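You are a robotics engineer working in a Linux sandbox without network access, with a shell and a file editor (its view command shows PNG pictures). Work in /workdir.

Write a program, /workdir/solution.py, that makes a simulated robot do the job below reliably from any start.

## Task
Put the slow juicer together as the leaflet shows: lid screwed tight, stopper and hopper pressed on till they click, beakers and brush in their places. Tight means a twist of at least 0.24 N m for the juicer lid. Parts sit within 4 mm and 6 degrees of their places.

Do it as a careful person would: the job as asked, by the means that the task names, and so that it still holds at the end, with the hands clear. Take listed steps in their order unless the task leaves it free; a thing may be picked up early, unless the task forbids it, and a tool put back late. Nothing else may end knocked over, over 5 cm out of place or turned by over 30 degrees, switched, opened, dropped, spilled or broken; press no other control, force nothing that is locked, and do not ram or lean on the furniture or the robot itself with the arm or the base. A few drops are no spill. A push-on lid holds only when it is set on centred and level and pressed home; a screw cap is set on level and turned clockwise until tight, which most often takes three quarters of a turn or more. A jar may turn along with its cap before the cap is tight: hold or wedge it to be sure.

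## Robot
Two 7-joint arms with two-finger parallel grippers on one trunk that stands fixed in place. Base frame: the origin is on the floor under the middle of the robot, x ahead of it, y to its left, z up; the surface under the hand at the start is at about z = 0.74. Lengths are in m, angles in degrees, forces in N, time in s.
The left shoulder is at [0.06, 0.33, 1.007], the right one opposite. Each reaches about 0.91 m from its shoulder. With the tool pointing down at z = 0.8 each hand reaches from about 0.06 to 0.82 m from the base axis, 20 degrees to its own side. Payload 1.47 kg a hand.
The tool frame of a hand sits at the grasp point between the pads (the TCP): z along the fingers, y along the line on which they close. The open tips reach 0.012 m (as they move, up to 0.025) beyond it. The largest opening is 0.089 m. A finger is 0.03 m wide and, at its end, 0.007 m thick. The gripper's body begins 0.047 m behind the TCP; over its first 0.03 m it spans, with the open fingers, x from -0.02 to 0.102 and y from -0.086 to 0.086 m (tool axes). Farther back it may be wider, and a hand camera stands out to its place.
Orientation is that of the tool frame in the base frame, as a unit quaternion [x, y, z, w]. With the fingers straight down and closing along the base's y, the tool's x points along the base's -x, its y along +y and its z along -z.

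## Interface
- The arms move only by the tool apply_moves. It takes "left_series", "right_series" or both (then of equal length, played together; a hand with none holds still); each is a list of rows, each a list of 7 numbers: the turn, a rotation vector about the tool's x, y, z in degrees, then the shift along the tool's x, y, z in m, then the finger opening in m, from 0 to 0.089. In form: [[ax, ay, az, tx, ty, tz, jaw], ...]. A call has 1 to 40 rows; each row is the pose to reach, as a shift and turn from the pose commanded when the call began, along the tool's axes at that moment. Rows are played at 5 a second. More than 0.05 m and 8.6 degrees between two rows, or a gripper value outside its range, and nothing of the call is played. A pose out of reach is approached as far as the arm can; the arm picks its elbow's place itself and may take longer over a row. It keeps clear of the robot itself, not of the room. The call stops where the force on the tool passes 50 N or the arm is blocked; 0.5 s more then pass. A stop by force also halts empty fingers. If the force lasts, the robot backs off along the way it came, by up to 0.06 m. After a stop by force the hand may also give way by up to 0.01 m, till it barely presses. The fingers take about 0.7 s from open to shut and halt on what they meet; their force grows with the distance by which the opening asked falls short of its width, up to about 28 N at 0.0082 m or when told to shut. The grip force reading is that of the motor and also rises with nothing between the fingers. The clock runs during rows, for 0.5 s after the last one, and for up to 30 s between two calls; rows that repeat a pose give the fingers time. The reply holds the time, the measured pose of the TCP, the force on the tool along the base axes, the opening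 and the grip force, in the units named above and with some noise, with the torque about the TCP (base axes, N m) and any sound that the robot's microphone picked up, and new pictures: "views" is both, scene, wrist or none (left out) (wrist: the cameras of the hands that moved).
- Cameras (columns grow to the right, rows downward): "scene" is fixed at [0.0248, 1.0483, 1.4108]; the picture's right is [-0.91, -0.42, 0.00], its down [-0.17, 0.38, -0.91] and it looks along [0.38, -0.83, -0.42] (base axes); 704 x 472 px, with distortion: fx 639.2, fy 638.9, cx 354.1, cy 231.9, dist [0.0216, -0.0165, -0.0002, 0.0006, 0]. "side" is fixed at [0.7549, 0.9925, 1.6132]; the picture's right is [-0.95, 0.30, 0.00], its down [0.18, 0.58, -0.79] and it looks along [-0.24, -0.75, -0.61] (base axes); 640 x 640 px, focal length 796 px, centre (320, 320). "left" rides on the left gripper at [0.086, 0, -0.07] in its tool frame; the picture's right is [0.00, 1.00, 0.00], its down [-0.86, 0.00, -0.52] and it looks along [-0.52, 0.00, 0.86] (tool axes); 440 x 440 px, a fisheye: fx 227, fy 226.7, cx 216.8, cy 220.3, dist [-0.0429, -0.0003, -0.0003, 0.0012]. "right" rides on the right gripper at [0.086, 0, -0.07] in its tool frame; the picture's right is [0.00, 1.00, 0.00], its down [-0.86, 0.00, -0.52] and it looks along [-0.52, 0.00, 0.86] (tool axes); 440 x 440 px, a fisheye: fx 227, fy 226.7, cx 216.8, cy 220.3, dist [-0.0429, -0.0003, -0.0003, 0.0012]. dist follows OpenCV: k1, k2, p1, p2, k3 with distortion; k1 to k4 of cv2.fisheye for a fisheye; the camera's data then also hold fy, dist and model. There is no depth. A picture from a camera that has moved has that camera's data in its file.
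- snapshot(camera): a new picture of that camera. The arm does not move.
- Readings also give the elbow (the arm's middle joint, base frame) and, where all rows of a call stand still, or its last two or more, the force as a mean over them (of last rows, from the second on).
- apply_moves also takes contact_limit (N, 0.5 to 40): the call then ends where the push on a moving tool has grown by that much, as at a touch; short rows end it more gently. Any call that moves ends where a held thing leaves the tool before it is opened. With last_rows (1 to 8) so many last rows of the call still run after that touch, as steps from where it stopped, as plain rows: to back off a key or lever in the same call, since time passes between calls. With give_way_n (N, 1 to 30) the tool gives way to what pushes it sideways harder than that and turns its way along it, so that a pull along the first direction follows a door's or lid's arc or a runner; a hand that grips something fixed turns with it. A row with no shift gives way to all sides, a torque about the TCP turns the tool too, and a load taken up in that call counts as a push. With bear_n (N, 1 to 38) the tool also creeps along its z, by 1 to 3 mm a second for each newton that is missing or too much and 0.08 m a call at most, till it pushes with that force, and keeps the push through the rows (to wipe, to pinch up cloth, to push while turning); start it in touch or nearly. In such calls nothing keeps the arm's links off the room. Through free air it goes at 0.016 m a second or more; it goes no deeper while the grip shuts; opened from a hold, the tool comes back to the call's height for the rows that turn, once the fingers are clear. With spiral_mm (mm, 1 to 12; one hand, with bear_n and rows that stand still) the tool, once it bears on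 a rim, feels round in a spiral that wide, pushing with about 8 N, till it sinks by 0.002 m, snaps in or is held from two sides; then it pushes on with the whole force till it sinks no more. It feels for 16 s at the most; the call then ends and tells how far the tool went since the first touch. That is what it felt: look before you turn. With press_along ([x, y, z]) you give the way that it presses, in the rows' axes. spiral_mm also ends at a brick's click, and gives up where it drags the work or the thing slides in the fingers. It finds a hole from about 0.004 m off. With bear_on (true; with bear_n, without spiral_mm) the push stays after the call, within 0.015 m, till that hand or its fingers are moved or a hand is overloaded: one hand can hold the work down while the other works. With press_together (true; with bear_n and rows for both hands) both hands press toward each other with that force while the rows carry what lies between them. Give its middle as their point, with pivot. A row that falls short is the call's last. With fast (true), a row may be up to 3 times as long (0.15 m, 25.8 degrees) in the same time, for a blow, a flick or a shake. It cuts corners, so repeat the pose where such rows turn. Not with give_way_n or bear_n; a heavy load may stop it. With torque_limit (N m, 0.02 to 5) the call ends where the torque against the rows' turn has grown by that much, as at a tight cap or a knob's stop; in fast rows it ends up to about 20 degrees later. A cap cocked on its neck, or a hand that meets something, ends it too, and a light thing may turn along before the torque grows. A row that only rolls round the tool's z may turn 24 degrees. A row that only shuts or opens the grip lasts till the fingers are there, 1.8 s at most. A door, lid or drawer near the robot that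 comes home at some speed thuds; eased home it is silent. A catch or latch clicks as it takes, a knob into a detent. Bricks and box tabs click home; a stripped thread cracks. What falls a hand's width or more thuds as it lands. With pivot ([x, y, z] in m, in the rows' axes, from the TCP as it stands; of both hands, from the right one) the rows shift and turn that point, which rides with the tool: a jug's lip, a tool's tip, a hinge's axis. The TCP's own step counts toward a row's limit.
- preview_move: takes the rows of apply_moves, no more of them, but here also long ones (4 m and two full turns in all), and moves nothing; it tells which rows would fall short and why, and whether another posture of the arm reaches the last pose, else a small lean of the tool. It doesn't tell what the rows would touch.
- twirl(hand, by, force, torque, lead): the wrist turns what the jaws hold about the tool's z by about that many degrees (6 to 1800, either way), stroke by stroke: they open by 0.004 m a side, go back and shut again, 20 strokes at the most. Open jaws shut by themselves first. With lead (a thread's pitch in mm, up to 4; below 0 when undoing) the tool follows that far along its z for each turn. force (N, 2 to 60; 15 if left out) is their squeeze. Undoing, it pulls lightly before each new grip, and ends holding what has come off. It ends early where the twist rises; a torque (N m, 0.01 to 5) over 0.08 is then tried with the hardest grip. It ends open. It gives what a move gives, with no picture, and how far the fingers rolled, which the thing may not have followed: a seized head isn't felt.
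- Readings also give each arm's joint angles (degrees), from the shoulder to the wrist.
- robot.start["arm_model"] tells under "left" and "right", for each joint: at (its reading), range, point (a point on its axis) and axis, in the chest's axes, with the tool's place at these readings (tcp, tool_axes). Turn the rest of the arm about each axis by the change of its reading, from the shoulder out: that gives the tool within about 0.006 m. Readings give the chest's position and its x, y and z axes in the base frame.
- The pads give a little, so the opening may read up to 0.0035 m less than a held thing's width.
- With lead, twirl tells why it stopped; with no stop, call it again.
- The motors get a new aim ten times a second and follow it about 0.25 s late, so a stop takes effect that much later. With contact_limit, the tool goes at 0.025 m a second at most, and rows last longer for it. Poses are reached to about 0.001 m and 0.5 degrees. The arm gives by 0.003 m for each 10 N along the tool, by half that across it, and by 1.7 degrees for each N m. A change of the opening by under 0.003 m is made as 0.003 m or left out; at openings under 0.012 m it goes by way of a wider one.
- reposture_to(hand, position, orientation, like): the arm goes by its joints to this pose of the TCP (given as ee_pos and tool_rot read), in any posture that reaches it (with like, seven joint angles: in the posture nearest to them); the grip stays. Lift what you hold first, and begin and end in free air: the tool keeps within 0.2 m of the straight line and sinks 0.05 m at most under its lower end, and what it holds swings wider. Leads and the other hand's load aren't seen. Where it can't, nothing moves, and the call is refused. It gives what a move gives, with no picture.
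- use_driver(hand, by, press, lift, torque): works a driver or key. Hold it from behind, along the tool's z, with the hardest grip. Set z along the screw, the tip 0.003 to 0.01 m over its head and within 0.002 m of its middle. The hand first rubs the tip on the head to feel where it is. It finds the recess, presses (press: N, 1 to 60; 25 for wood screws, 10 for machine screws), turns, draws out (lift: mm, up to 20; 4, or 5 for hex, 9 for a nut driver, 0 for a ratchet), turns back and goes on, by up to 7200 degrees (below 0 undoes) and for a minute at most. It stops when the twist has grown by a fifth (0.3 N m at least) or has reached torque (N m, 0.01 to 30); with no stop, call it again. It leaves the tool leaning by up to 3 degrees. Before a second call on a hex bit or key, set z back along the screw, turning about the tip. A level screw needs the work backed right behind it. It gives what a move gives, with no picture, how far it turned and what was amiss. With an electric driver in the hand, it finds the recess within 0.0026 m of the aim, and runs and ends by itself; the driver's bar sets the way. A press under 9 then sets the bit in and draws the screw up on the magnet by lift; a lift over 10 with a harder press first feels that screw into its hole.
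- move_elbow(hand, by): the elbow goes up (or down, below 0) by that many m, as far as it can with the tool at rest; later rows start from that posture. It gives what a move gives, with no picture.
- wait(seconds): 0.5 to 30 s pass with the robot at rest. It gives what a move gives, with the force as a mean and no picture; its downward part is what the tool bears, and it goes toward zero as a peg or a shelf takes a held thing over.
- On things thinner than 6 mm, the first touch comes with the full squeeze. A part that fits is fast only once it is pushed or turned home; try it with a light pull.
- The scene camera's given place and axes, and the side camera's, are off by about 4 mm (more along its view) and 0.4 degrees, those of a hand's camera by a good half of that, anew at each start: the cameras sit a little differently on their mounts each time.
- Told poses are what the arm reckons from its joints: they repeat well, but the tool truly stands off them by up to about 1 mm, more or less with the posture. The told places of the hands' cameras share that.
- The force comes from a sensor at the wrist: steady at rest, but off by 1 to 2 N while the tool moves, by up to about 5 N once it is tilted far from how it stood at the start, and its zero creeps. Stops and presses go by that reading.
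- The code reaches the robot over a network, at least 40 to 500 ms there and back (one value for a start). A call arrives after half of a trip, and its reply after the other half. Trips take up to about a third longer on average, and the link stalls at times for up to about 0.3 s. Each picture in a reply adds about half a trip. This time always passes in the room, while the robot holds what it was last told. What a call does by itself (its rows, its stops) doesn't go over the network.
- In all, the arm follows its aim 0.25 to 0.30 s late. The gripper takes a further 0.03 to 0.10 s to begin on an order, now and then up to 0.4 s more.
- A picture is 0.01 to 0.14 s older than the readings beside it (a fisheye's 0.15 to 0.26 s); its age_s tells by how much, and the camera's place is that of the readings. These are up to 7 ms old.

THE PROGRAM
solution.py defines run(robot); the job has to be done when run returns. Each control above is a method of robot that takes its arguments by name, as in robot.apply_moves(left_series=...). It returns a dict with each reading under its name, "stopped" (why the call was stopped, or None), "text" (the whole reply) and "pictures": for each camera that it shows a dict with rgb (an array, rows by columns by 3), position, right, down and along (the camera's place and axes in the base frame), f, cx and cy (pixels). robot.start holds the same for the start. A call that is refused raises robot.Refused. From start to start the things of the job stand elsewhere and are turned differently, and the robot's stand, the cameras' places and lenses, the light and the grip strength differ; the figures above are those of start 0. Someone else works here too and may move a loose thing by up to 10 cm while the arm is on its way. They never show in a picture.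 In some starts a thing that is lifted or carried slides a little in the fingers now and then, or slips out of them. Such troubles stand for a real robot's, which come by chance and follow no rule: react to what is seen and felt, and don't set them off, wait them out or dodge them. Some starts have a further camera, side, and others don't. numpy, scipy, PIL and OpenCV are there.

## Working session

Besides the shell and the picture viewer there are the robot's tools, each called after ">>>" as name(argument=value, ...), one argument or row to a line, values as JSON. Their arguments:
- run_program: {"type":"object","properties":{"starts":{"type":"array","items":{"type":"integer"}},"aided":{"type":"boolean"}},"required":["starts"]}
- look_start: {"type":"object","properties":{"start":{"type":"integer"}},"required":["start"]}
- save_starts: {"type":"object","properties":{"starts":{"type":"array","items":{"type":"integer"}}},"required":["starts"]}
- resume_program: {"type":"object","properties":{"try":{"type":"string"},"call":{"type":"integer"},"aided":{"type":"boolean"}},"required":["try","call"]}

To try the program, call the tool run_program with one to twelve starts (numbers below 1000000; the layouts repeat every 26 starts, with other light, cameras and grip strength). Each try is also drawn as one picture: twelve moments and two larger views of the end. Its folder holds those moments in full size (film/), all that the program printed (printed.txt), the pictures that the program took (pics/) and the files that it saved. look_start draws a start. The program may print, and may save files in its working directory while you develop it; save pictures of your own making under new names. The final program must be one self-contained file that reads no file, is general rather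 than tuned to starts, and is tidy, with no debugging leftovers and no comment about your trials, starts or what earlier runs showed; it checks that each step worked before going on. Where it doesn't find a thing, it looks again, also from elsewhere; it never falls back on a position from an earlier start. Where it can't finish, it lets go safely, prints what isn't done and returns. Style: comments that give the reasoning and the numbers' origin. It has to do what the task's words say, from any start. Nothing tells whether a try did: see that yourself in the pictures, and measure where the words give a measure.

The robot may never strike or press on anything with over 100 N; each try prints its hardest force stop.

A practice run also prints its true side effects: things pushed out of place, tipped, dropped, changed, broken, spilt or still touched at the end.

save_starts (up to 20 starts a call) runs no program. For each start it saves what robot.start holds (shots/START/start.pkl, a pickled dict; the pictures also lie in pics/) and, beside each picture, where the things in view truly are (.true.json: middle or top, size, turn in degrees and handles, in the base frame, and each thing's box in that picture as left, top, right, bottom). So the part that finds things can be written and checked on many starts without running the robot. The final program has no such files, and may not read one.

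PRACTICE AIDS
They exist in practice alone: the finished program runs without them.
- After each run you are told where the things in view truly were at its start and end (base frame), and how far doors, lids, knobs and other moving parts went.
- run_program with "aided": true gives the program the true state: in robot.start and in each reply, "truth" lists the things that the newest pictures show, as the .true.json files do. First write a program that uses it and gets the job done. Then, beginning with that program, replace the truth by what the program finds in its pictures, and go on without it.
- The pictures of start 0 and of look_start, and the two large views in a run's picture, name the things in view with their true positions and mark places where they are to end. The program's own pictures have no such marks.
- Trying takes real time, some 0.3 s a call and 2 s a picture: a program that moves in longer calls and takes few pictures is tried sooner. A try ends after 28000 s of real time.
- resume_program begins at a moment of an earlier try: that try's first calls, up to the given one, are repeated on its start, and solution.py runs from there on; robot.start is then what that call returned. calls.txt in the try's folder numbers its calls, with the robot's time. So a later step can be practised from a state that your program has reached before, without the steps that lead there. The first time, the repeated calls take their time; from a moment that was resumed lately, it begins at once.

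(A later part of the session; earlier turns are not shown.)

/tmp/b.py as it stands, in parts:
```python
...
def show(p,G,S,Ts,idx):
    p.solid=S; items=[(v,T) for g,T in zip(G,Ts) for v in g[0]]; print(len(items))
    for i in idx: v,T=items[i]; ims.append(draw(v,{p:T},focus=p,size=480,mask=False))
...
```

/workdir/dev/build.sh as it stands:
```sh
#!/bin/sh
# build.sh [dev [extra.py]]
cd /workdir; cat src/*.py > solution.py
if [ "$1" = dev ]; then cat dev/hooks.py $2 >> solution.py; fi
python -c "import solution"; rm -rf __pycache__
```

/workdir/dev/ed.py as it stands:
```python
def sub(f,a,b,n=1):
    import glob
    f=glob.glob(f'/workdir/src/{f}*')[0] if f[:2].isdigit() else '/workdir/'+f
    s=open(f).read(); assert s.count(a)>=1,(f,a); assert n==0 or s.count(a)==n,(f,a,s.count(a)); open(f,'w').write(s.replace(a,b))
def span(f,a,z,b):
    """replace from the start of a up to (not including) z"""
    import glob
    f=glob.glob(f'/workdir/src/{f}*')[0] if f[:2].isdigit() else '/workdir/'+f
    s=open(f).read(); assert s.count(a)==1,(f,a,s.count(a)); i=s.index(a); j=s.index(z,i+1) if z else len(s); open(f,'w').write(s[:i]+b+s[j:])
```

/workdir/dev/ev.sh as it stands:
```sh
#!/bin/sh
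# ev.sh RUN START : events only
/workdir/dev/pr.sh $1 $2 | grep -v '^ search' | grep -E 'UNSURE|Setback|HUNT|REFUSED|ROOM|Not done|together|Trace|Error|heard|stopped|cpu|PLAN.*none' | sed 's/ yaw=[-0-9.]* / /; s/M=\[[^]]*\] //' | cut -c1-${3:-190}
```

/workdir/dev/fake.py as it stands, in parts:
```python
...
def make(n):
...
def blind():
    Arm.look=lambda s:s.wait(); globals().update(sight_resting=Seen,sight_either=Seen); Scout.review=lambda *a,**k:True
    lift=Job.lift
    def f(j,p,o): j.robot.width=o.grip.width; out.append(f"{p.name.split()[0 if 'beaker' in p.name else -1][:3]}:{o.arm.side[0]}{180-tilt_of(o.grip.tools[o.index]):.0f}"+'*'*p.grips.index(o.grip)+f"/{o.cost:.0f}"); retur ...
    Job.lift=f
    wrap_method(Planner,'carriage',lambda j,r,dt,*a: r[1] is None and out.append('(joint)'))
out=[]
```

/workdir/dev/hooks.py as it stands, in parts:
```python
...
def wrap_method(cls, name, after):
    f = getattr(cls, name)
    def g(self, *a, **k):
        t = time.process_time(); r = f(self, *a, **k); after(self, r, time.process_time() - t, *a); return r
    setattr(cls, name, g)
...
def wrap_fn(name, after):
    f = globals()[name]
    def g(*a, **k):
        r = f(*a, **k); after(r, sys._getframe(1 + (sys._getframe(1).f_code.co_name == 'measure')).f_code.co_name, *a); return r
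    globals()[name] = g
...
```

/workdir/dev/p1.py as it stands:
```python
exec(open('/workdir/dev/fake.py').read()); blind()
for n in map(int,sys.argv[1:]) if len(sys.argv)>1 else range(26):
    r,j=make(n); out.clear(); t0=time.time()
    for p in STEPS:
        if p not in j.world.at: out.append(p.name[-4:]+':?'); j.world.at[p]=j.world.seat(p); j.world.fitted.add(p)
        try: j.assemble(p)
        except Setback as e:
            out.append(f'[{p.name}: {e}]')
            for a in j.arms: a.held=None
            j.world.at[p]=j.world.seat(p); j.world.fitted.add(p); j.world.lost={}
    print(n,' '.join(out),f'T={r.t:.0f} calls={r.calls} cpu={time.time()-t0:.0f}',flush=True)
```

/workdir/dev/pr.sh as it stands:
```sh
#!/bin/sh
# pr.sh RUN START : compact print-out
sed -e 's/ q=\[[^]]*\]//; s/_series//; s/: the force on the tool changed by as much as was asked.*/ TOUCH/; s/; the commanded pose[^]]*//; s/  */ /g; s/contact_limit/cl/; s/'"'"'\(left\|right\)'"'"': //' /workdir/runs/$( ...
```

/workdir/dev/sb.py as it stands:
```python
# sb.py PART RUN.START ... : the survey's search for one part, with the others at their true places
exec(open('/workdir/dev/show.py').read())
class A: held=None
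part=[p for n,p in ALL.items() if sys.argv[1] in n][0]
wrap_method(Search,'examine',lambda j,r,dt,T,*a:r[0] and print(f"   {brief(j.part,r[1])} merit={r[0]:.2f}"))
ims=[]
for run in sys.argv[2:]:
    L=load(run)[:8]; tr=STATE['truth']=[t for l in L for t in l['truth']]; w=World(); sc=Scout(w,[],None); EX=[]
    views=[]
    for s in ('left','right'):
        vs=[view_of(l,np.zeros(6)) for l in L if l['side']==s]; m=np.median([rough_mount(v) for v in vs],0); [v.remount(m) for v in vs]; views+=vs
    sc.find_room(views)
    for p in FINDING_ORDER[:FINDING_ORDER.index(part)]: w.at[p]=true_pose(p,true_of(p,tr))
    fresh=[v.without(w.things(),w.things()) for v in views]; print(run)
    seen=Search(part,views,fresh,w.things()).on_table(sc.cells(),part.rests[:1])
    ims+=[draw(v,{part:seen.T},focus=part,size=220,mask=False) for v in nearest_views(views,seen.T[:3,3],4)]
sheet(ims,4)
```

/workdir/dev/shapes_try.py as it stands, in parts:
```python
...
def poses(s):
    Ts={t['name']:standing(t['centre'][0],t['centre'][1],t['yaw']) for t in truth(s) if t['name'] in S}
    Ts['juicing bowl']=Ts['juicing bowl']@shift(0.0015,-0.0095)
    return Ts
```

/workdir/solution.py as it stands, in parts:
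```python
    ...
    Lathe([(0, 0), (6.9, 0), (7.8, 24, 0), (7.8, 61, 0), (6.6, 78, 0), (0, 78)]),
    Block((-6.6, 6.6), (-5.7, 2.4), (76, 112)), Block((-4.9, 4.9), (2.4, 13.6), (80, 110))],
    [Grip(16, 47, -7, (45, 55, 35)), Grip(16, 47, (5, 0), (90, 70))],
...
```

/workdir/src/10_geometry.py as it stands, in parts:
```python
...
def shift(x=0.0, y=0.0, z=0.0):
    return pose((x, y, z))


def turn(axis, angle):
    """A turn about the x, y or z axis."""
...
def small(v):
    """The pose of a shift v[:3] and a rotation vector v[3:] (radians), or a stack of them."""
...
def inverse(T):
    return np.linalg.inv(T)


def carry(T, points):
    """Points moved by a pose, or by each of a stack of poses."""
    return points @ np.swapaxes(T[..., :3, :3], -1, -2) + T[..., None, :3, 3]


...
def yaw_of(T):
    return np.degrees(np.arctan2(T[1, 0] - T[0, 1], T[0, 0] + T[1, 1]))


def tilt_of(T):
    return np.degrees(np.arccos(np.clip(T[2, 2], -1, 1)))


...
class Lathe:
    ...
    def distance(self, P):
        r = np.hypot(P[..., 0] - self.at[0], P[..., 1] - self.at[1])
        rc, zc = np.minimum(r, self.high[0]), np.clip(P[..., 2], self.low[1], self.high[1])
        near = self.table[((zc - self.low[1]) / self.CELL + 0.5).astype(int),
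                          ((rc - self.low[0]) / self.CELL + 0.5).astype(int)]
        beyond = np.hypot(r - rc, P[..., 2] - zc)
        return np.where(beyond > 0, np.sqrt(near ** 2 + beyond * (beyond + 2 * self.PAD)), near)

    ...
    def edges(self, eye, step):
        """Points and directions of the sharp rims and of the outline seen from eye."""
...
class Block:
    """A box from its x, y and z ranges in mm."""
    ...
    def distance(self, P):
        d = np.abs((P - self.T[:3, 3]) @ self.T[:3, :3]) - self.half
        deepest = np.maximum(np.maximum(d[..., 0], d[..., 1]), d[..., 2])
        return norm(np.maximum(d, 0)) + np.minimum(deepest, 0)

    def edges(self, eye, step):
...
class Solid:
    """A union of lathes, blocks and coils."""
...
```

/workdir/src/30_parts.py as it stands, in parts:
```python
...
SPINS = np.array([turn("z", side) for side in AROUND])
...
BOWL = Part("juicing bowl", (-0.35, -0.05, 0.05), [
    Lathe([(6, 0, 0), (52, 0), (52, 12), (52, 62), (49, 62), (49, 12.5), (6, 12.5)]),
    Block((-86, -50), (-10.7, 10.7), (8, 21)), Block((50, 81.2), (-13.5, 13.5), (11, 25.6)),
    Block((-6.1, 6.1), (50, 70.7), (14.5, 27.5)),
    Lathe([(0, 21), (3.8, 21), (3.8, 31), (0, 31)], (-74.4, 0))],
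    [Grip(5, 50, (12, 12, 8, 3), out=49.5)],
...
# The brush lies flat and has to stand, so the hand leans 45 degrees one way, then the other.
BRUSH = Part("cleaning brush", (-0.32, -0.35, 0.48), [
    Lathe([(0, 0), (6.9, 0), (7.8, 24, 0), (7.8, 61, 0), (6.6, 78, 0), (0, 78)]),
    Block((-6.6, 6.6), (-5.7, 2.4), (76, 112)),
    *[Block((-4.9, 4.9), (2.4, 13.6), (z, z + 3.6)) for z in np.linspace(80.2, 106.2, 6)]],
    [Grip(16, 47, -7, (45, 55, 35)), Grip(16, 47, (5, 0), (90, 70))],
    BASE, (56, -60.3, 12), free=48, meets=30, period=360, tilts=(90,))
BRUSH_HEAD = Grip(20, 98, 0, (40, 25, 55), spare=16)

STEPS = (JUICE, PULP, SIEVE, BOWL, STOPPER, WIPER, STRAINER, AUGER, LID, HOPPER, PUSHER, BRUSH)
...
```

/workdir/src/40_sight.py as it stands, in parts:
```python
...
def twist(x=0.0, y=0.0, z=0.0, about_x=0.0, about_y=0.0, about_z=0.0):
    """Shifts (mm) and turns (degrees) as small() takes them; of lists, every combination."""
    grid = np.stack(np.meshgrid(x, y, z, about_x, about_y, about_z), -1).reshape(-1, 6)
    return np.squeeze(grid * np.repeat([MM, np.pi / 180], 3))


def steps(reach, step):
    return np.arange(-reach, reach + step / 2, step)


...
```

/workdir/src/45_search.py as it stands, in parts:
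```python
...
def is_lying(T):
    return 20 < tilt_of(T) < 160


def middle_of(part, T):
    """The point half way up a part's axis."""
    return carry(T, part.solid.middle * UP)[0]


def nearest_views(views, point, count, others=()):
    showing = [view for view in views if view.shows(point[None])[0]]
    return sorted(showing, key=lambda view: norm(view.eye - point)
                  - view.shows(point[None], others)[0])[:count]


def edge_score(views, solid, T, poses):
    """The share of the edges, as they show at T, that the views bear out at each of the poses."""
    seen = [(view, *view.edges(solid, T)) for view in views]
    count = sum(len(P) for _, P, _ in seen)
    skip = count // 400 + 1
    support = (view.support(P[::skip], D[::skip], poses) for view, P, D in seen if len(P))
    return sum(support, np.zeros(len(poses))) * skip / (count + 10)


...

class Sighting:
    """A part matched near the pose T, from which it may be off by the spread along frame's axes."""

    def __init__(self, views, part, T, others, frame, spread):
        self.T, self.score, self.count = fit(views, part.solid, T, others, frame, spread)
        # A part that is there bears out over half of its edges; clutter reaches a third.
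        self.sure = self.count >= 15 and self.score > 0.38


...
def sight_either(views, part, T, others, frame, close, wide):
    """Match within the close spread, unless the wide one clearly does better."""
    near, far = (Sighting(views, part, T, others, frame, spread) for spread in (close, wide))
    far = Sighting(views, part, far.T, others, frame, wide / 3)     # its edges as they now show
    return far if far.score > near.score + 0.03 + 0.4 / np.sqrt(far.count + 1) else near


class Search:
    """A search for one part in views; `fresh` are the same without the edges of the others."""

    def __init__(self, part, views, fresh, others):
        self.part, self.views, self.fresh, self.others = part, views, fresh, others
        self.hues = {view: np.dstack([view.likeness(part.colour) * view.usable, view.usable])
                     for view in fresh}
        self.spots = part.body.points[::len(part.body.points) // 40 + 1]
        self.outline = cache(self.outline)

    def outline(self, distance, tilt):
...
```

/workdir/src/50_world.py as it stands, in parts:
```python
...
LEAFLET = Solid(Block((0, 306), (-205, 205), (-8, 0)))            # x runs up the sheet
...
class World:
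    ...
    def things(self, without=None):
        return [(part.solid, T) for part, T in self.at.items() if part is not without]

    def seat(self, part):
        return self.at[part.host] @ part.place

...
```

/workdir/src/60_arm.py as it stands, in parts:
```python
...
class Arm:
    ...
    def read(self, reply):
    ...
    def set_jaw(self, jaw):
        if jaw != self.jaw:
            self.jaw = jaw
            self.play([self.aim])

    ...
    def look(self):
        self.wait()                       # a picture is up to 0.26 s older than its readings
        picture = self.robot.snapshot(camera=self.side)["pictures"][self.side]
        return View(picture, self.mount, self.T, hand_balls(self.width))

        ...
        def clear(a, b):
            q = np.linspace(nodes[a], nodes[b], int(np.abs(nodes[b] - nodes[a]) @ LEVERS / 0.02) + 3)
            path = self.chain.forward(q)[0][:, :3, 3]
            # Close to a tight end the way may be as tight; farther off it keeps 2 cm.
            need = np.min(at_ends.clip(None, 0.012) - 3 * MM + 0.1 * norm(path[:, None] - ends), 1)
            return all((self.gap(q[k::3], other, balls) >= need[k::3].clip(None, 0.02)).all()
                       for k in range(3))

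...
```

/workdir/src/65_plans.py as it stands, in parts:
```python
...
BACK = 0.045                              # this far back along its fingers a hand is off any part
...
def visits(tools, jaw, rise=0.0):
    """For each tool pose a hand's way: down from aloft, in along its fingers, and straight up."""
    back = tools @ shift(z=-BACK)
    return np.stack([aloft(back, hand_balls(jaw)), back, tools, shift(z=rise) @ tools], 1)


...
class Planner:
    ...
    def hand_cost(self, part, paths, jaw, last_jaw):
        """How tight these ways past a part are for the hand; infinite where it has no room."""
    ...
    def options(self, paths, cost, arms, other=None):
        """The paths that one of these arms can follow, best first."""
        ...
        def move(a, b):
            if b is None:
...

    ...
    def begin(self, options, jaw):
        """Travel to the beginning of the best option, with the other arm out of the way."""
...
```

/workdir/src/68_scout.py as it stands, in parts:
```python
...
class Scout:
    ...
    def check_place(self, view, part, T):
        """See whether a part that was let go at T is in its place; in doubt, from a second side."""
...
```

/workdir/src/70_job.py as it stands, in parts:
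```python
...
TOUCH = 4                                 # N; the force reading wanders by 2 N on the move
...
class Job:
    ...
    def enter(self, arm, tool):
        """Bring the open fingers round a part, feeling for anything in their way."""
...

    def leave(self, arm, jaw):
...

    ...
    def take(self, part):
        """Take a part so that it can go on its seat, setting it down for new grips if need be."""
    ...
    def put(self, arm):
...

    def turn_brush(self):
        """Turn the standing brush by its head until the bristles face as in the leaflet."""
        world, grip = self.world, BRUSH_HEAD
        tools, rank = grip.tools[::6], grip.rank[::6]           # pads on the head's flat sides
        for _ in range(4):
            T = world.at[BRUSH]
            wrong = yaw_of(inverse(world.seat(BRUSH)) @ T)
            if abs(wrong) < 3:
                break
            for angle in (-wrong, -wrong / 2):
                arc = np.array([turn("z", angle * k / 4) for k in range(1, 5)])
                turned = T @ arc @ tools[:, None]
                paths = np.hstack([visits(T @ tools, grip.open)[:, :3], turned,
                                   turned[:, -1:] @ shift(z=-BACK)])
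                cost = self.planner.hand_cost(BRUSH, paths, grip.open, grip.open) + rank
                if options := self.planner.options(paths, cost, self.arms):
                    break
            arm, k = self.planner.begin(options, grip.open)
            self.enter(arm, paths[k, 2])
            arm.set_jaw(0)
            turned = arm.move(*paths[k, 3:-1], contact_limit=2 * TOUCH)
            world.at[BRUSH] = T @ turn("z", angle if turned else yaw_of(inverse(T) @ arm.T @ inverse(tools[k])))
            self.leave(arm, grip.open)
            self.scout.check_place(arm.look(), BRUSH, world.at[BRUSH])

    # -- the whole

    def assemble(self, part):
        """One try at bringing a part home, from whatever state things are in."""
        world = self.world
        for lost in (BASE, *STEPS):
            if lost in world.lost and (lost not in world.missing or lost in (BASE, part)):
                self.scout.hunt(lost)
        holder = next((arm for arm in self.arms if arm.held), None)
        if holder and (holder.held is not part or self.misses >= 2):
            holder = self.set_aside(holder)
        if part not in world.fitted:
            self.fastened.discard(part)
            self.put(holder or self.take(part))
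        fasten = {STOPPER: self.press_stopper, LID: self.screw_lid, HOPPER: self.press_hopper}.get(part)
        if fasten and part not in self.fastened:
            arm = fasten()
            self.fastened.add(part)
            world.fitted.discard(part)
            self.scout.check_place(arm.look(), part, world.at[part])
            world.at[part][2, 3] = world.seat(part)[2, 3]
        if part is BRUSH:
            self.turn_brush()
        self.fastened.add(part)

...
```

```bash
cd /workdir && python - <<'E'
exec(open('dev/ed.py').read())
sub('30',"Block((-6.6, 6.6), (-5.7, 2.4), (76, 112)),\n    *[Block((-4.9, 4.9), (2.4, 13.6), (z, z + 3.6)) for z in np.linspace(80.2, 106.2, 6)]],",
"Block((-6.6, 6.6), (-5.7, 2.4), (76, 112)), Block((-4.9, 4.9), (2.4, 13.6), (80, 110))],")
sub('30',"BRUSH_HEAD = ","TUFTS = Solid(*[Block((-4.9, 4.9), (2.4, 13.6), (z, z + 1)) for z in range(82, 110, 5)])\nBRUSH_HEAD = ")
span('45',"def edge_score(","class Sighting",'''def edge_score(views, solid, T, poses, rough=False):
    """The share of the edges, as they show at T, that the views bear out at each of the poses."""
    seen = [(view, *view.edges(solid, T)) for view in views]
    count = sum(len(P) for _, P, _ in seen)
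    skip = count // 400 + 1
    support = (view.support(P[::skip], D[::skip], poses, rough) for view, P, D in seen if len(P))
    return sum(support, np.zeros(len(poses))) * skip / (count + 10)


def spin_to_match(views, part, T):
    """T turned about the part's own axis to where its spouts, ribs or bristles show."""
    near = nearest_views(views, middle_of(part, T), 4)
    if part is BRUSH and is_lying(T) and abs(T[2, 1]) < 1e-6:
        # It lies on one side of its head; the stripes of the tufts tell on which.
        return max(T @ SPINS[::12], key=lambda side: edge_score(near, TUFTS, side, side[None], True)[0])
    if not part.period:
        return T
    spins, tries = T @ SPINS[:part.period // 15], small(twist(about_z=steps(6, 3)))
    scores = np.array([edge_score(near, part.solid, spin, spin @ tries) for spin in spins])
    k, j = np.unravel_index(scores.argmax(), scores.shape)
    return spins[k] @ tries[j]


''')
sub('dev/sb.py',"ims=[]\n","ims=[]\nif len(sys.argv)<0: wrap_fn('edge_score',lambda r,by,v,s,*a: s is TUFTS and print('   tufts %.2f'%r[0],end=''))\n")
E
export OMP_NUM_THREADS=1; sed 's/len(sys.argv)<0/1/' dev/sb.py > /tmp/sb.py; python /tmp/sb.py brush 18.1 18.2 18.3 18.4 14 | sed 's/cleaning brush//; s/c=\[[^]]*\]//; s/   tufts//g'
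```

```text
18.1
 -0.02 -0.33 -0.02 -0.34    s=0.70 n=543  yaw=89.4 tilt=90.0 | err=[-0.1  0.6 -0.2] tyaw=3.0 ttilt=90 merit=1.73
 0.04 0.03 0.05 0.03 -0.03 -0.35 -0.02 -0.34    s=0.70 n=543  yaw=89.4 tilt=90.0 | err=[-0.1  0.6 -0.2] tyaw=3.0 ttilt=90 merit=1.73
 0.03 0.03 0.05 0.0318.2
 -0.51 -0.50 -0.57 -0.37    s=0.69 n=501  yaw=110.5 tilt=90.0 | err=[ 0.  -0.4 -0.2] tyaw=24.0 ttilt=90 merit=1.70
 -0.02 0.01 -0.00 -0.03 -0.43 -0.33 -0.33 -0.45    s=0.58 n=495  yaw=113.3 tilt=90.0 | err=[ 2.  -0.3 -0.2] tyaw=24.0 ttilt=90 merit=1.47
 0.16 -0.02 0.14 0.00 -0.21 -0.43 -0.27 -0.62    s=0.69 n=501  yaw=110.5 tilt=90.0 | err=[ 0.  -0.4 -0.2] tyaw=24.0 ttilt=90 merit=1.70
 -0.03 -0.04 -0.11 0.01 -0.25 -0.52 -0.43 -0.34    s=0.58 n=494  yaw=113.2 tilt=90.0 | err=[ 1.9 -0.5 -0.2] tyaw=24.0 ttilt=90 merit=1.47
 0.17 0.05 0.13 0.0718.3
 -0.07 -0.35 -0.11 -0.37    s=0.68 n=486  yaw=120.2 tilt=90.0 | err=[ 0.2 -0.1 -0.2] tyaw=34.0 ttilt=90 merit=1.70
 0.00 0.03 -0.23 -0.11    s=0.57 n=488  yaw=-62.2 tilt=90.0 | err=[ 7.3  3.1 -0.2] tyaw=34.0 ttilt=90 merit=1.47
 -0.41 -0.36 -0.28 -0.39    s=0.56 n=509  yaw=124.1 tilt=90.0 | err=[ 3.7  0.5 -0.2] tyaw=34.0 ttilt=90 merit=1.41
 0.14 0.02 -0.03 -0.12    s=0.67 n=511  yaw=116.8 tilt=89.7 | err=[-0.3  0.8  0.4] tyaw=34.0 ttilt=90 merit=1.71
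 -0.38 -0.29 -0.26 -0.38    s=0.55 n=511  yaw=123.8 tilt=90.0 | err=[ 3.1  0.6 -0.2] tyaw=34.0 ttilt=90 merit=1.42
18.4
 -0.01 0.09 0.05 0.04 -0.05 -0.31 -0.02 -0.30    s=0.69 n=514  yaw=99.8 tilt=90.0 | err=[ 0.1 -0.8 -0.2] tyaw=13.0 ttilt=90 merit=1.73
 -0.13 -0.14 -0.28 -0.25    s=0.55 n=521  yaw=101.3 tilt=90.0 | err=[ 5.6 -0.3 -0.2] tyaw=13.0 ttilt=90 merit=1.34
 -0.21 -0.07 -0.26 -0.11    s=0.69 n=514  yaw=99.8 tilt=90.0 | err=[ 0.1 -0.6 -0.2] tyaw=13.0 ttilt=90 merit=1.74
 0.07 0.04 0.04 0.05 0.15 0.03 0.00 -0.14    s=0.69 n=445  yaw=99.8 tilt=90.0 | err=[ 0.2 -2.  -0.2] tyaw=13.0 ttilt=90 merit=1.72
 -0.12 -0.27 -0.28 -0.25    s=0.55 n=521  yaw=101.2 tilt=90.0 | err=[ 5.6 -0.2 -0.2] tyaw=13.0 ttilt=90 merit=1.33
 0.01 0.04 -0.19 -0.10    s=0.70 n=515  yaw=99.8 tilt=90.0 | err=[-0.4 -0.3 -0.2] tyaw=13.0 ttilt=90 merit=1.74
14
 -0.09 -0.32 -0.10 -0.33    s=0.74 n=529  yaw=106.2 tilt=90.0 | err=[-0.   0.2 -0.2] tyaw=20.0 ttilt=90 merit=1.83
 0.05 -0.00 -0.01 0.02 -0.10 -0.26 -0.10 -0.33    s=0.74 n=529  yaw=106.2 tilt=90.0 | err=[-0.   0.2 -0.2] tyaw=20.0 ttilt=90 merit=1.83
 0.03 -0.01 -0.20 -0.20    s=0.57 n=537  yaw=110.0 tilt=90.0 | err=[ 2.3 -0.8 -0.2] tyaw=20.0 ttilt=90 merit=1.44
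```

```bash
cd /workdir && python - <<'E'
exec(open('dev/ed.py').read())
sub('30',"TUFTS = Solid(*[Block((-4.9, 4.9), (2.4, 13.6), (z, z + 1)) for z in range(82, 110, 5)])\n","")
sub('45',"def edge_score(views, solid, T, poses, rough=False):","def edge_score(views, solid, T, poses):")
sub('45',"D[::skip], poses, rough) for view","D[::skip], poses) for view")
span('45',"def spin_to_match(","    if not part.period:",'''def tuft_stripes(views, T):
    """How plainly the cross stripes of the tufts show where a brush at T has its bristles."""
    spots = T @ small(twist(y=(7, 9, 11), z=range(82, 110)))
    return sum(view.support(np.zeros((1, 3)), np.eye(3)[1], spots).clip(0).mean() for view in views)


def spin_to_match(views, part, T):
    """T turned about the part's own axis to where its spouts, ribs or bristles show."""
    near = nearest_views(views, middle_of(part, T), 4)
    if part is BRUSH and is_lying(T) and abs(T[2, 1]) < 1e-6:          # on either side of its head
        return max(T @ SPINS[::12], key=lambda side: tuft_stripes(near, side))
''')
span('45',"    return far if far.score >","\n\nclass Search","""    far.score -= 0.03 + 0.4 / np.sqrt(far.count + 1)                # what freedom gains by chance
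    return far if far.score > near.score else near
""")
sub('dev/sb.py',"if len(sys.argv)<0: wrap_fn('edge_score',lambda r,by,v,s,*a: s is TUFTS and print('   tufts %.2f'%r[0],end=''))","if len(sys.argv)<0: wrap_fn('tuft_stripes',lambda r,*a: print(' %.2f'%r,end=''))")
E
export OMP_NUM_THREADS=1; sed 's/len(sys.argv)<0/1/' dev/sb.py > /tmp/sb.py; python /tmp/sb.py brush 18.1 18.2 18.3 18.4 14 | sed 's/cleaning brush//; s/c=\[[^]]*\]//; s/   tufts//g' | cut -c1-150
```

```text
18.1
 1.12 0.09 1.14 0.06    s=0.70 n=543  yaw=89.4 tilt=90.0 | err=[-0.1  0.6 -0.2] tyaw=3.0 ttilt=90 merit=1.73
 0.70 0.58 0.74 0.49 1.14 0.00 1.15 0.06    s=0.70 n=543  yaw=89.4 tilt=90.0 | err=[-0.1  0.6 -0.2] tyaw=3.0 ttilt=90 merit=1.73
 0.34 0.28 0.64 0.4618.2
 0.05 0.01 0.77 0.01    s=0.69 n=501  yaw=110.5 tilt=90.0 | err=[ 0.  -0.4 -0.2] tyaw=24.0 ttilt=90 merit=1.70
 0.38 0.28 0.33 0.33    s=0.38 n=474  yaw=110.0 tilt=90.0 | err=[ 11.9 -32.2  -0.2] tyaw=24.0 ttilt=90 merit=1.10
 0.01 0.01 0.16 0.00    s=0.58 n=495  yaw=113.3 tilt=90.0 | err=[ 2.  -0.3 -0.2] tyaw=24.0 ttilt=90 merit=1.47
 0.75 0.24 0.52 0.23 0.18 0.09 0.77 0.01    s=0.69 n=501  yaw=110.5 tilt=90.0 | err=[ 0.  -0.4 -0.2] tyaw=24.0 ttilt=90 merit=1.70
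 0.65 0.20 0.41 0.46 0.06 0.00 0.01 0.01    s=0.59 n=507  yaw=-72.4 tilt=90.0 | err=[ 7.1  0.7 -0.2] tyaw=24.0 ttilt=90 merit=1.49
 0.69 0.23 0.37 0.3418.3
 1.07 0.02 0.93 0.01    s=0.68 n=486  yaw=120.2 tilt=90.0 | err=[ 0.2 -0.1 -0.2] tyaw=34.0 ttilt=90 merit=1.70
 0.48 0.25 0.51 0.23 0.00 0.00 0.00 0.00    s=0.57 n=513  yaw=-61.9 tilt=90.0 | err=[ 7.3  3.  -0.2] tyaw=34.0 ttilt=90 merit=1.46
 1.03 0.42 1.34 0.21    s=0.63 n=511  yaw=116.8 tilt=89.7 | err=[-0.3  0.8  0.4] tyaw=34.0 ttilt=90 merit=1.67
 0.00 0.06 0.16 0.00    s=0.55 n=511  yaw=123.8 tilt=90.0 | err=[ 3.1  0.6 -0.2] tyaw=34.0 ttilt=90 merit=1.42
18.4
 0.27 0.73 0.40 0.57 0.53 0.01 1.01 0.02    s=0.69 n=514  yaw=99.8 tilt=90.0 | err=[ 0.1 -0.8 -0.2] tyaw=13.0 ttilt=90 merit=1.73
 0.36 0.10 0.00 0.03    s=0.55 n=521  yaw=101.3 tilt=90.0 | err=[ 5.6 -0.3 -0.2] tyaw=13.0 ttilt=90 merit=1.34
 0.03 0.22 0.02 0.56    s=0.69 n=514  yaw=99.8 tilt=90.0 | err=[ 0.1 -0.6 -0.2] tyaw=13.0 ttilt=90 merit=1.74
 0.87 0.41 0.66 0.41 1.51 0.44 1.07 0.41    s=0.69 n=445  yaw=99.8 tilt=90.0 | err=[ 0.2 -2.  -0.2] tyaw=13.0 ttilt=90 merit=1.72
 0.07 0.00 0.00 0.03    s=0.55 n=521  yaw=101.2 tilt=90.0 | err=[ 5.6 -0.2 -0.2] tyaw=13.0 ttilt=90 merit=1.33
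 0.51 1.47 0.19 0.50    s=0.70 n=515  yaw=99.8 tilt=90.0 | err=[-0.4 -0.3 -0.2] tyaw=13.0 ttilt=90 merit=1.74
14
 0.66 0.07 0.65 0.06    s=0.74 n=529  yaw=106.2 tilt=90.0 | err=[-0.   0.2 -0.2] tyaw=20.0 ttilt=90 merit=1.83
 0.78 0.29 0.41 0.44 0.74 0.18 0.65 0.06    s=0.74 n=529  yaw=106.2 tilt=90.0 | err=[-0.   0.2 -0.2] tyaw=20.0 ttilt=90 merit=1.83
 0.74 0.37 0.25 0.12    s=0.59 n=517  yaw=-74.9 tilt=90.0 | err=[ 8.   1.  -0.2] tyaw=20.0 ttilt=90 merit=1.48
```

```bash
cd /workdir && python - <<'E'
exec(open('dev/ed.py').read())
span('70',"    def turn_brush(self):","    # -- the whole",'''    def turn_brush(self, grip, tools, angle):
        """Turn the standing brush by an angle with one of these tool poses, if a hand can."""
        T, arc = self.world.at[BRUSH], np.array([turn("z", angle * k / 4) for k in range(1, 5)])
        turned = T @ arc @ tools[:, None]
        paths = np.hstack([visits(T @ tools, grip.open)[:, :3], turned, turned[:, -1:] @ shift(z=-BACK)])
        cost = self.planner.hand_cost(BRUSH, paths, grip.open, grip.open)
        if options := self.planner.options(paths, cost, self.arms):
            arm, k = self.planner.begin(options, grip.open)
            self.enter(arm, paths[k, 2])
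            arm.set_jaw(0)
            arm.move(*paths[k, 3:-1], contact_limit=2 * TOUCH)
            T = T @ turn("z", yaw_of(inverse(T) @ arm.T @ inverse(tools[k])))
            self.leave(arm, grip.open)
            self.scout.check_place(arm.look(), BRUSH, T)
        return bool(options)

    def face_brush(self):
        """The socket takes the brush any way round; the leaflet has its bristles to the back.

        It is gentlest to turn it by its head, with the pads on the flat sides.
        """
        grips = (BRUSH_HEAD, BRUSH_HEAD.tools[::6]), (BRUSH.grips[0], BRUSH.grips[0].tools)
        for _ in range(7):
            wrong = yaw_of(inverse(self.world.seat(BRUSH)) @ self.world.at[BRUSH])
            if abs(wrong) < 3 or not any(self.turn_brush(*grip, np.clip(-wrong, -most, most))
                                         for most, grip in product((105, 40), grips)):
                break

''')
sub('70',"            self.turn_brush()\n","            self.face_brush()\n")
sub('dev/fake.py',"    Job.lift=f\n","    Job.lift=f\n    wrap_method(Job,'turn_brush',lambda j,r,dt,g,t,a: r and out.append(f'turn{\"H\" if g is BRUSH_HEAD else \"\"}{a:.0f}'))\n")
sub('dev/p1.py',"    print(n,' '.join(out),","    print(n,' '.join(out),'byaw=%.0f'%yaw_of(inverse(j.world.seat(BRUSH))@j.world.at[BRUSH]),")
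open('dev/p2.py','w').write('''# p2.py N part... : can a dropped part be got from random resting poses?
exec(open('/workdir/dev/fake.py').read()); blind()
rng=np.random.default_rng(1); N=int(sys.argv[1])
for p in [q for q in STEPS if not sys.argv[2:] or any(a in q.name for a in sys.argv[2:])]:
  for rest in p.rests:
    ok=0; bad=[]; t0=time.time(); lifts=[]
    for i in range(N):
        n=rng.integers(26); r,j=make(n); w=j.world
        for q in STEPS[:STEPS.index(p)]: w.at[q]=w.seat(q); w.fitted.add(q)
        while True:
            xy=w.at[p][:2,3]+rng.random()*(w.seat(p)-w.at[p])[:2,3]+rng.normal(size=2)*(0.07 if is_lying(rest) else 0.02); h=rng.random()*360
            T=shift(*xy)@turn('z',h)@rest
            if p is BOWL and is_lying(rest): T=T@turn('z',90)
            P=carry(T,p.solid.points)
            if min(s.distance(carry(inverse(A),P)).min() for s,A in w.things(p)+[(LEAFLET,w.leaflet)])>0.001 and P[:,1].min()>w.wall and .2<xy[0]<.81: break
        w.at[p]=T; out.clear()
        try: j.put(j.take(p)); ok+=1; lifts.append(sum(':' in o for o in out))
        except Setback as e:
            gap=min((s.solid.distance(carry(inverse(A),P)).min(),s.name[-4:]) for s,A in w.at.items() if s is not p)
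            bad.append(f"L{n}({xy[0]:.2f},{xy[1]:.2f})h{h:.0f} {gap[1]}{gap[0]*1e3:.0f}"+('' if 'no hand can get at the' in str(e) and not out else f" {out} {e}"))
    print(f"{p.name} tilt {tilt_of(rest):.0f}: {ok}/{N} lifts {np.mean(lifts or [0]):.1f} {(time.time()-t0)/N:.0f}s",'; '.join(bad[:6]),flush=True)
''')
E
export OMP_NUM_THREADS=1; python dev/p1.py 0 3 4 5 13 17 | sed 's/.*bru:/bru:/' & python dev/p2.py 12 2>&1; wait
```

```text
juice beaker tilt 0: 12/12 lifts 1.0 1s 
juice beaker tilt 90: 12/12 lifts 1.1 1s 
juice beaker tilt 180: 12/12 lifts 2.0 4s 
pulp beaker tilt 0: 12/12 lifts 1.0 1s 
bru:l45/5 turnH-90 byaw=0 T=405 calls=241 cpu=12
bru:r45/4 turn-105 turnH-30 byaw=-0 T=414 calls=248 cpu=13
bru:r45/4 turnH-40 turn-50 byaw=-0 T=445 calls=256 cpu=25
bru:l45/6 byaw=165 T=396 calls=227 cpu=11
bru:r45/5 turnH-105 turnH-15 byaw=-0 T=387 calls=234 cpu=11
bru:l70*/9 turnH-75 byaw=0 T=398 calls=236 cpu=13
pulp beaker tilt 90: 12/12 lifts 1.6 2s 
pulp beaker tilt 180: 11/12 lifts 2.0 4s L25(0.69,-0.04)h130 base13
foam sieve tilt 0: 12/12 lifts 1.0 1s 
foam sieve tilt 64: 12/12 lifts 1.0 1s 
foam sieve tilt 180: 0/12 lifts 0.0 2s L12(0.53,0.29)h7 bowl13; L5(0.49,0.26)h58 bowl76; L13(0.31,0.12)h75 bowl166; L9(0.48,0.12)h271 base23; L6(0.48,0.10)h139 base22; L11(0.46,0.22)h343 base68
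juicing bowl tilt 0: 12/12 lifts 1.0 1s 
juicing bowl tilt 90: 11/12 lifts 1.3 2s L11(0.65,0.34)h30 pper115
spout stopper tilt 0: 10/12 lifts 1.0 1s L19(0.70,-0.06)h303 sher12; L12(0.71,0.20)h239 pper9
spout stopper tilt 85: 8/12 lifts 1.0 1s L3(0.79,-0.01)h172 base107; L21(0.77,0.27)h330 pper28; L17(0.48,-0.06)h135 rush4; L13(0.46,-0.17)h214 rush5
spout stopper tilt 180: 0/12 lifts 0.0 1s L22(0.76,0.19)h258 pper50; L23(0.71,-0.02)h39 base31; L13(0.48,-0.22)h65 base20; L12(0.72,0.16)h228 pper11; L19(0.70,-0.09)h183 base18; L1(0.64,-0.18)h359 base11
wiper frame tilt 0: 12/12 lifts 1.0 1s 
wiper frame tilt 88: 12/12 lifts 1.6 5s 
wiper frame tilt 180: 11/12 lifts 2.0 7s L18(0.57,-0.24)h139 base9 ['fra:l135*/4', 'fra:l0/3'] no clear way for the left arm
strainer cone tilt 0: 12/12 lifts 1.0 1s 
strainer cone tilt 76: 12/12 lifts 1.7 4s 
strainer cone tilt 180: 12/12 lifts 2.0 4s 
auger tilt 0: 12/12 lifts 1.0 1s 
auger tilt 78: 11/12 lifts 1.5 4s L16(0.72,-0.02)h133 base19
Still running in the background as job /tmp/bash_jobs.1000/9337bcea3630 (pid 4724).
```

```bash
tail -n +29 /tmp/bash_jobs.1000/9337bcea3630/stdout; cd /workdir; for s in 1 2 3 4; do echo == $s; dev/ev.sh 18 $s 230 | grep -E "heard: (thud|.*thud)|left the tool|slipped|HUNT" | head -6; done
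```

```text
juicer lid tilt 0: 12/12 lifts 1.0 1s 
juicer lid tilt 119: 10/12 lifts 1.0 1s L12(0.69,-0.45)h328 sher118; L18(0.77,-0.30)h144 sher20
juicer hopper tilt 0: 12/12 lifts 1.0 1s 
juicer hopper tilt 65: 11/12 lifts 1.0 1s L1(0.74,0.03)h349 base64
juicer hopper tilt 180: 0/12 lifts 0.0 4s L21(0.69,0.25)h117 base92; L3(0.75,0.20)h38 base62; L23(0.76,0.17)h312 base66; L9(0.73,0.18)h258 base11; L0(0.71,0.11)h149 base7; L15(0.72,0.02)h251 base6
food pusher tilt 0: 12/12 lifts 1.0 1s 
food pusher tilt 83: 12/12 lifts 1.2 2s 
food pusher tilt 100: 6/12 lifts 1.3 3s L20(0.74,0.00)h55 base39; L17(0.78,0.09)h316 base68; L8(0.76,-0.15)h352 base42; L4(0.71,-0.29)h25 base225; L13(0.72,-0.18)h27 base10; L7(0.70,-0.31)h19 base132
cleaning brush tilt 90: 12/12 lifts 1.1 1s 
== 1
HUNT base c=[582.8 -22.2 814.5] tilt=0.0 | err=[-0.2 -0.2 -0.5] tyaw=-86.0 ttilt=0 11s
HUNT juice beaker c=[576. 73.8 787. ] tilt=0.0 | err=[-0. 0.8 0. ] tyaw=151.0 ttilt=0 6s
HUNT base c=[582. -21.6 814.5] tilt=0.0 | err=[-1. 0.4 -0.5] tyaw=-86.0 ttilt=0 2s
HUNT juice beaker c=[576. 73.9 787. ] tilt=0.0 | err=[0. 0.9 0. ] tyaw=151.0 ttilt=0 6s
 #157 t=295.8 repos r p=[ 590. -118.6 919.4] F=[-0.3, 0.0, -0.8] w=0.0 {} ['heard: thud', 'stopped (right hand): the held thing left the tool]
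Setback: the pulp beaker slipped out of the fingers
== 2
HUNT spout stopper c=[495.9 259.3 749.8] tilt=84.0 | err=[ 1.9 2.3 -1.2] tyaw=-94.0 ttilt=0 5s
HUNT auger c=[745.9 36.2 782. ] tilt=0.0 | err=[-0.1 2.2 0. ] tyaw=70.0 ttilt=0 16s
HUNT spout stopper c=[496.5 256.6 750.5] tilt=180.0 | err=[ 2.5 -0.4 -0.5] tyaw=-94.0 ttilt=0 1s
HUNT base c=[590.4 -31.3 814.5] tilt=0.0 | err=[ 0.4 -1.3 -0.5] tyaw=-90.0 ttilt=0 7s
HUNT base c=[588. -32.2 814.5] tilt=0.0 | err=[-2. -2.2 -0.5] tyaw=-90.0 ttilt=0 11s
HUNT juice beaker c=[590. 67.1 784.5] tilt=2.9 | err=[ 0. 1.1 -2.5] tyaw=-152.0 ttilt=0 6s
== 3
HUNT base c=[593.8 -19. 814.5] tilt=0.0 | err=[-0.2 -1. -0.5] tyaw=-90.0 ttilt=0 10s
HUNT juice beaker c=[593.4 76.7 787. ] tilt=0.0 | err=[-0.6 -0.3 0. ] tyaw=-140.0 ttilt=0 6s
 #104 t=238.9 repos r p=[ 441. -230.1 922.4] F=[-0.3, 0.0, 0.1] w=0.0 {} ['heard: thud', 'stopped (right hand): the held thing left the tool]
Setback: the pulp beaker slipped out of the fingers
HUNT pulp beaker c=[ 540.1 -229.2 769. ] tilt=90.0 | err=[ 1.1 -1.2 0. ] tyaw=-74.0 ttilt=90 2s
HUNT base c=[438.6 -39.9 814.5] tilt=0.0 | err=[ 0.6 0.1 -0.5] tyaw=-82.0 ttilt=0 6s
== 4
HUNT auger c=[ 513.8 -149.5 782. ] tilt=0.0 | err=[ 1.8 -1.5 0. ] tyaw=-178.0 ttilt=0 3s
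HUNT base c=[642.7 28.5 814.5] tilt=0.0 | err=[-0.3 0.5 -0.5] tyaw=9.0 ttilt=0 3s
HUNT base c=[643.1 28.4 814.5] tilt=0.0 | err=[ 0.1 0.4 -0.5] tyaw=9.0 ttilt=0 2s
HUNT base c=[642.2 28.5 814.5] tilt=0.0 | err=[-0.8 0.5 -0.5] tyaw=9.0 ttilt=0 2s
HUNT base c=[642.9 28.1 814.5] tilt=0.0 | err=[-0.1 0.1 -0.5] tyaw=9.0 ttilt=0 2s
HUNT base c=[642.6 28.5 814.5] tilt=0.0 | err=[-0.4 0.5 -0.5] tyaw=9.0 ttilt=0 3s
```

```bash
cd /workdir
dev/build.sh dev
```

```text
(no output)
```

>>> run_program(
  starts=[1,2],
  aided=true,
)

```text
start 1: the program ran to its end; ended at 680 s after 370 calls; force stops 0; side effects: none; picture: runs/019_start1/film.png
truly, at the start (base frame, m): juicer base middle [0.583, -0.022, 0.815], turned -86.0 degrees; juice beaker middle [0.34, 0.05, 0.775], turned -180.0 degrees; pulp beaker middle [0.518, -0.39, 0.775], turned 49.0 degrees; foam sieve middle [0.439, 0.154, 0.753], turned -87.0 degrees; juicing bowl middle [0.594, 0.265, 0.771], turned -114.0 degrees; wiper frame middle [0.423, -0.207, 0.77], turned -175.0 degrees; strainer cone middle [0.544, -0.282, 0.775], turned -105.0 degrees; auger middle [0.737, -0.066, 0.782], turned 125.0 degrees; food pusher middle [0.764, -0.229, 0.788], turned 143.0 degrees; cleaning brush middle [0.428, 0.027, 0.748], turned 3.0 degrees; spout stopper middle [0.635, -0.198, 0.751], turned -42.0 degrees; juicer lid middle [0.758, -0.363, 0.787], turned 84.0 degrees; juicer hopper middle [0.852, 0.253, 0.761], turned -97.0 degrees; feeder flower middle [0.485, 0.415, 0.746], turned -44.0 degrees; bee guard middle [0.555, 0.415, 0.748], turned 90.0 degrees; bee guard middle [0.625, 0.415, 0.748], turned 90.0 degrees
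truly, at the end (base frame, m): juicer base middle [0.583, -0.022, 0.815], turned -86.0 degrees; juice beaker middle [0.577, 0.073, 0.787], turned 155.0 degrees; pulp beaker middle [0.59, -0.118, 0.787], turned 103.0 degrees; foam sieve middle [0.576, 0.074, 0.817], turned -101.0 degrees; juicing bowl middle [0.593, -0.02, 0.876], turned -86.0 degrees; wiper frame middle [0.584, -0.023, 0.888], turned -175.0 degrees; strainer cone middle [0.583, -0.023, 0.893], turned -99.0 degrees; auger middle [0.585, -0.023, 0.903], turned -30.0 degrees; food pusher middle [0.584, -0.022, 0.998], turned 147.0 degrees; cleaning brush middle [0.53, -0.082, 0.808], turned -87.0 degrees; spout stopper middle [0.578, 0.051, 0.878], turned -37.0 degrees; juicer lid middle [0.584, -0.023, 0.944], turned -90.0 degrees; juicer hopper middle [0.584, -0.023, 0.999], turned -93.0 degrees; feeder flower middle [0.485, 0.415, 0.746], turned -44.0 degrees; feeder flower middle [0.485, 0.485, 0.746], turned -67.0 degrees; bee guard middle [0.555, 0.415, 0.748], turned 90.0 degrees

start 2: the program ran to its end; ended at 756 s after 399 calls; force stops 0; side effects: none; picture: runs/019_start2/film.png
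truly, at the start (base frame, m): juicer base middle [0.59, -0.03, 0.815], turned -90.0 degrees; juice beaker middle [0.424, 0.244, 0.775], turned 60.0 degrees; pulp beaker middle [0.367, -0.167, 0.775], turned -138.0 degrees; foam sieve middle [0.366, 0.06, 0.753], turned 1.0 degrees; juicing bowl middle [0.638, 0.248, 0.771], turned -88.0 degrees; wiper frame middle [0.369, -0.385, 0.77], turned 26.0 degrees; strainer cone middle [0.566, -0.268, 0.775], turned -98.0 degrees; auger middle [0.746, 0.034, 0.782], turned 70.0 degrees; food pusher middle [0.723, -0.253, 0.788], turned 131.0 degrees; cleaning brush middle [0.457, 0.049, 0.748], turned 24.0 degrees; spout stopper middle [0.494, 0.257, 0.751], turned -94.0 degrees; juicer lid middle [0.724, -0.391, 0.787], turned 82.0 degrees; juicer hopper middle [0.76, 0.185, 0.761], turned 90.0 degrees; feeder flower middle [0.485, 0.415, 0.746], turned -44.0 degrees; bee guard middle [0.555, 0.415, 0.748], turned 90.0 degrees; bee guard middle [0.625, 0.415, 0.748], turned 90.0 degrees
truly, at the end (base frame, m): juicer base middle [0.59, -0.03, 0.815], turned -90.0 degrees; juice beaker middle [0.59, 0.065, 0.787], turned 76.0 degrees; pulp beaker middle [0.59, -0.125, 0.787], turned -167.0 degrees; foam sieve middle [0.59, 0.066, 0.817], turned -14.0 degrees; juicing bowl middle [0.599, -0.027, 0.876], turned -90.0 degrees; wiper frame middle [0.59, -0.027, 0.888], turned 91.0 degrees; strainer cone middle [0.589, -0.029, 0.893], turned -87.0 degrees; auger middle [0.591, -0.03, 0.903], turned -68.0 degrees; food pusher middle [0.59, -0.028, 0.998], turned 131.0 degrees; cleaning brush middle [0.534, -0.086, 0.808], turned -92.0 degrees; spout stopper middle [0.59, 0.046, 0.878], turned -94.0 degrees; juicer lid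 middle [0.59, -0.028, 0.944], turned -100.0 degrees; juicer hopper middle [0.59, -0.028, 0.999], turned 90.0 degrees; feeder flower middle [0.485, 0.415, 0.746], turned -44.0 degrees; feeder flower middle [0.485, 0.485, 0.746], turned -67.0 degrees; bee guard middle [0.555, 0.415, 0.748], turned 90.0 degrees
```

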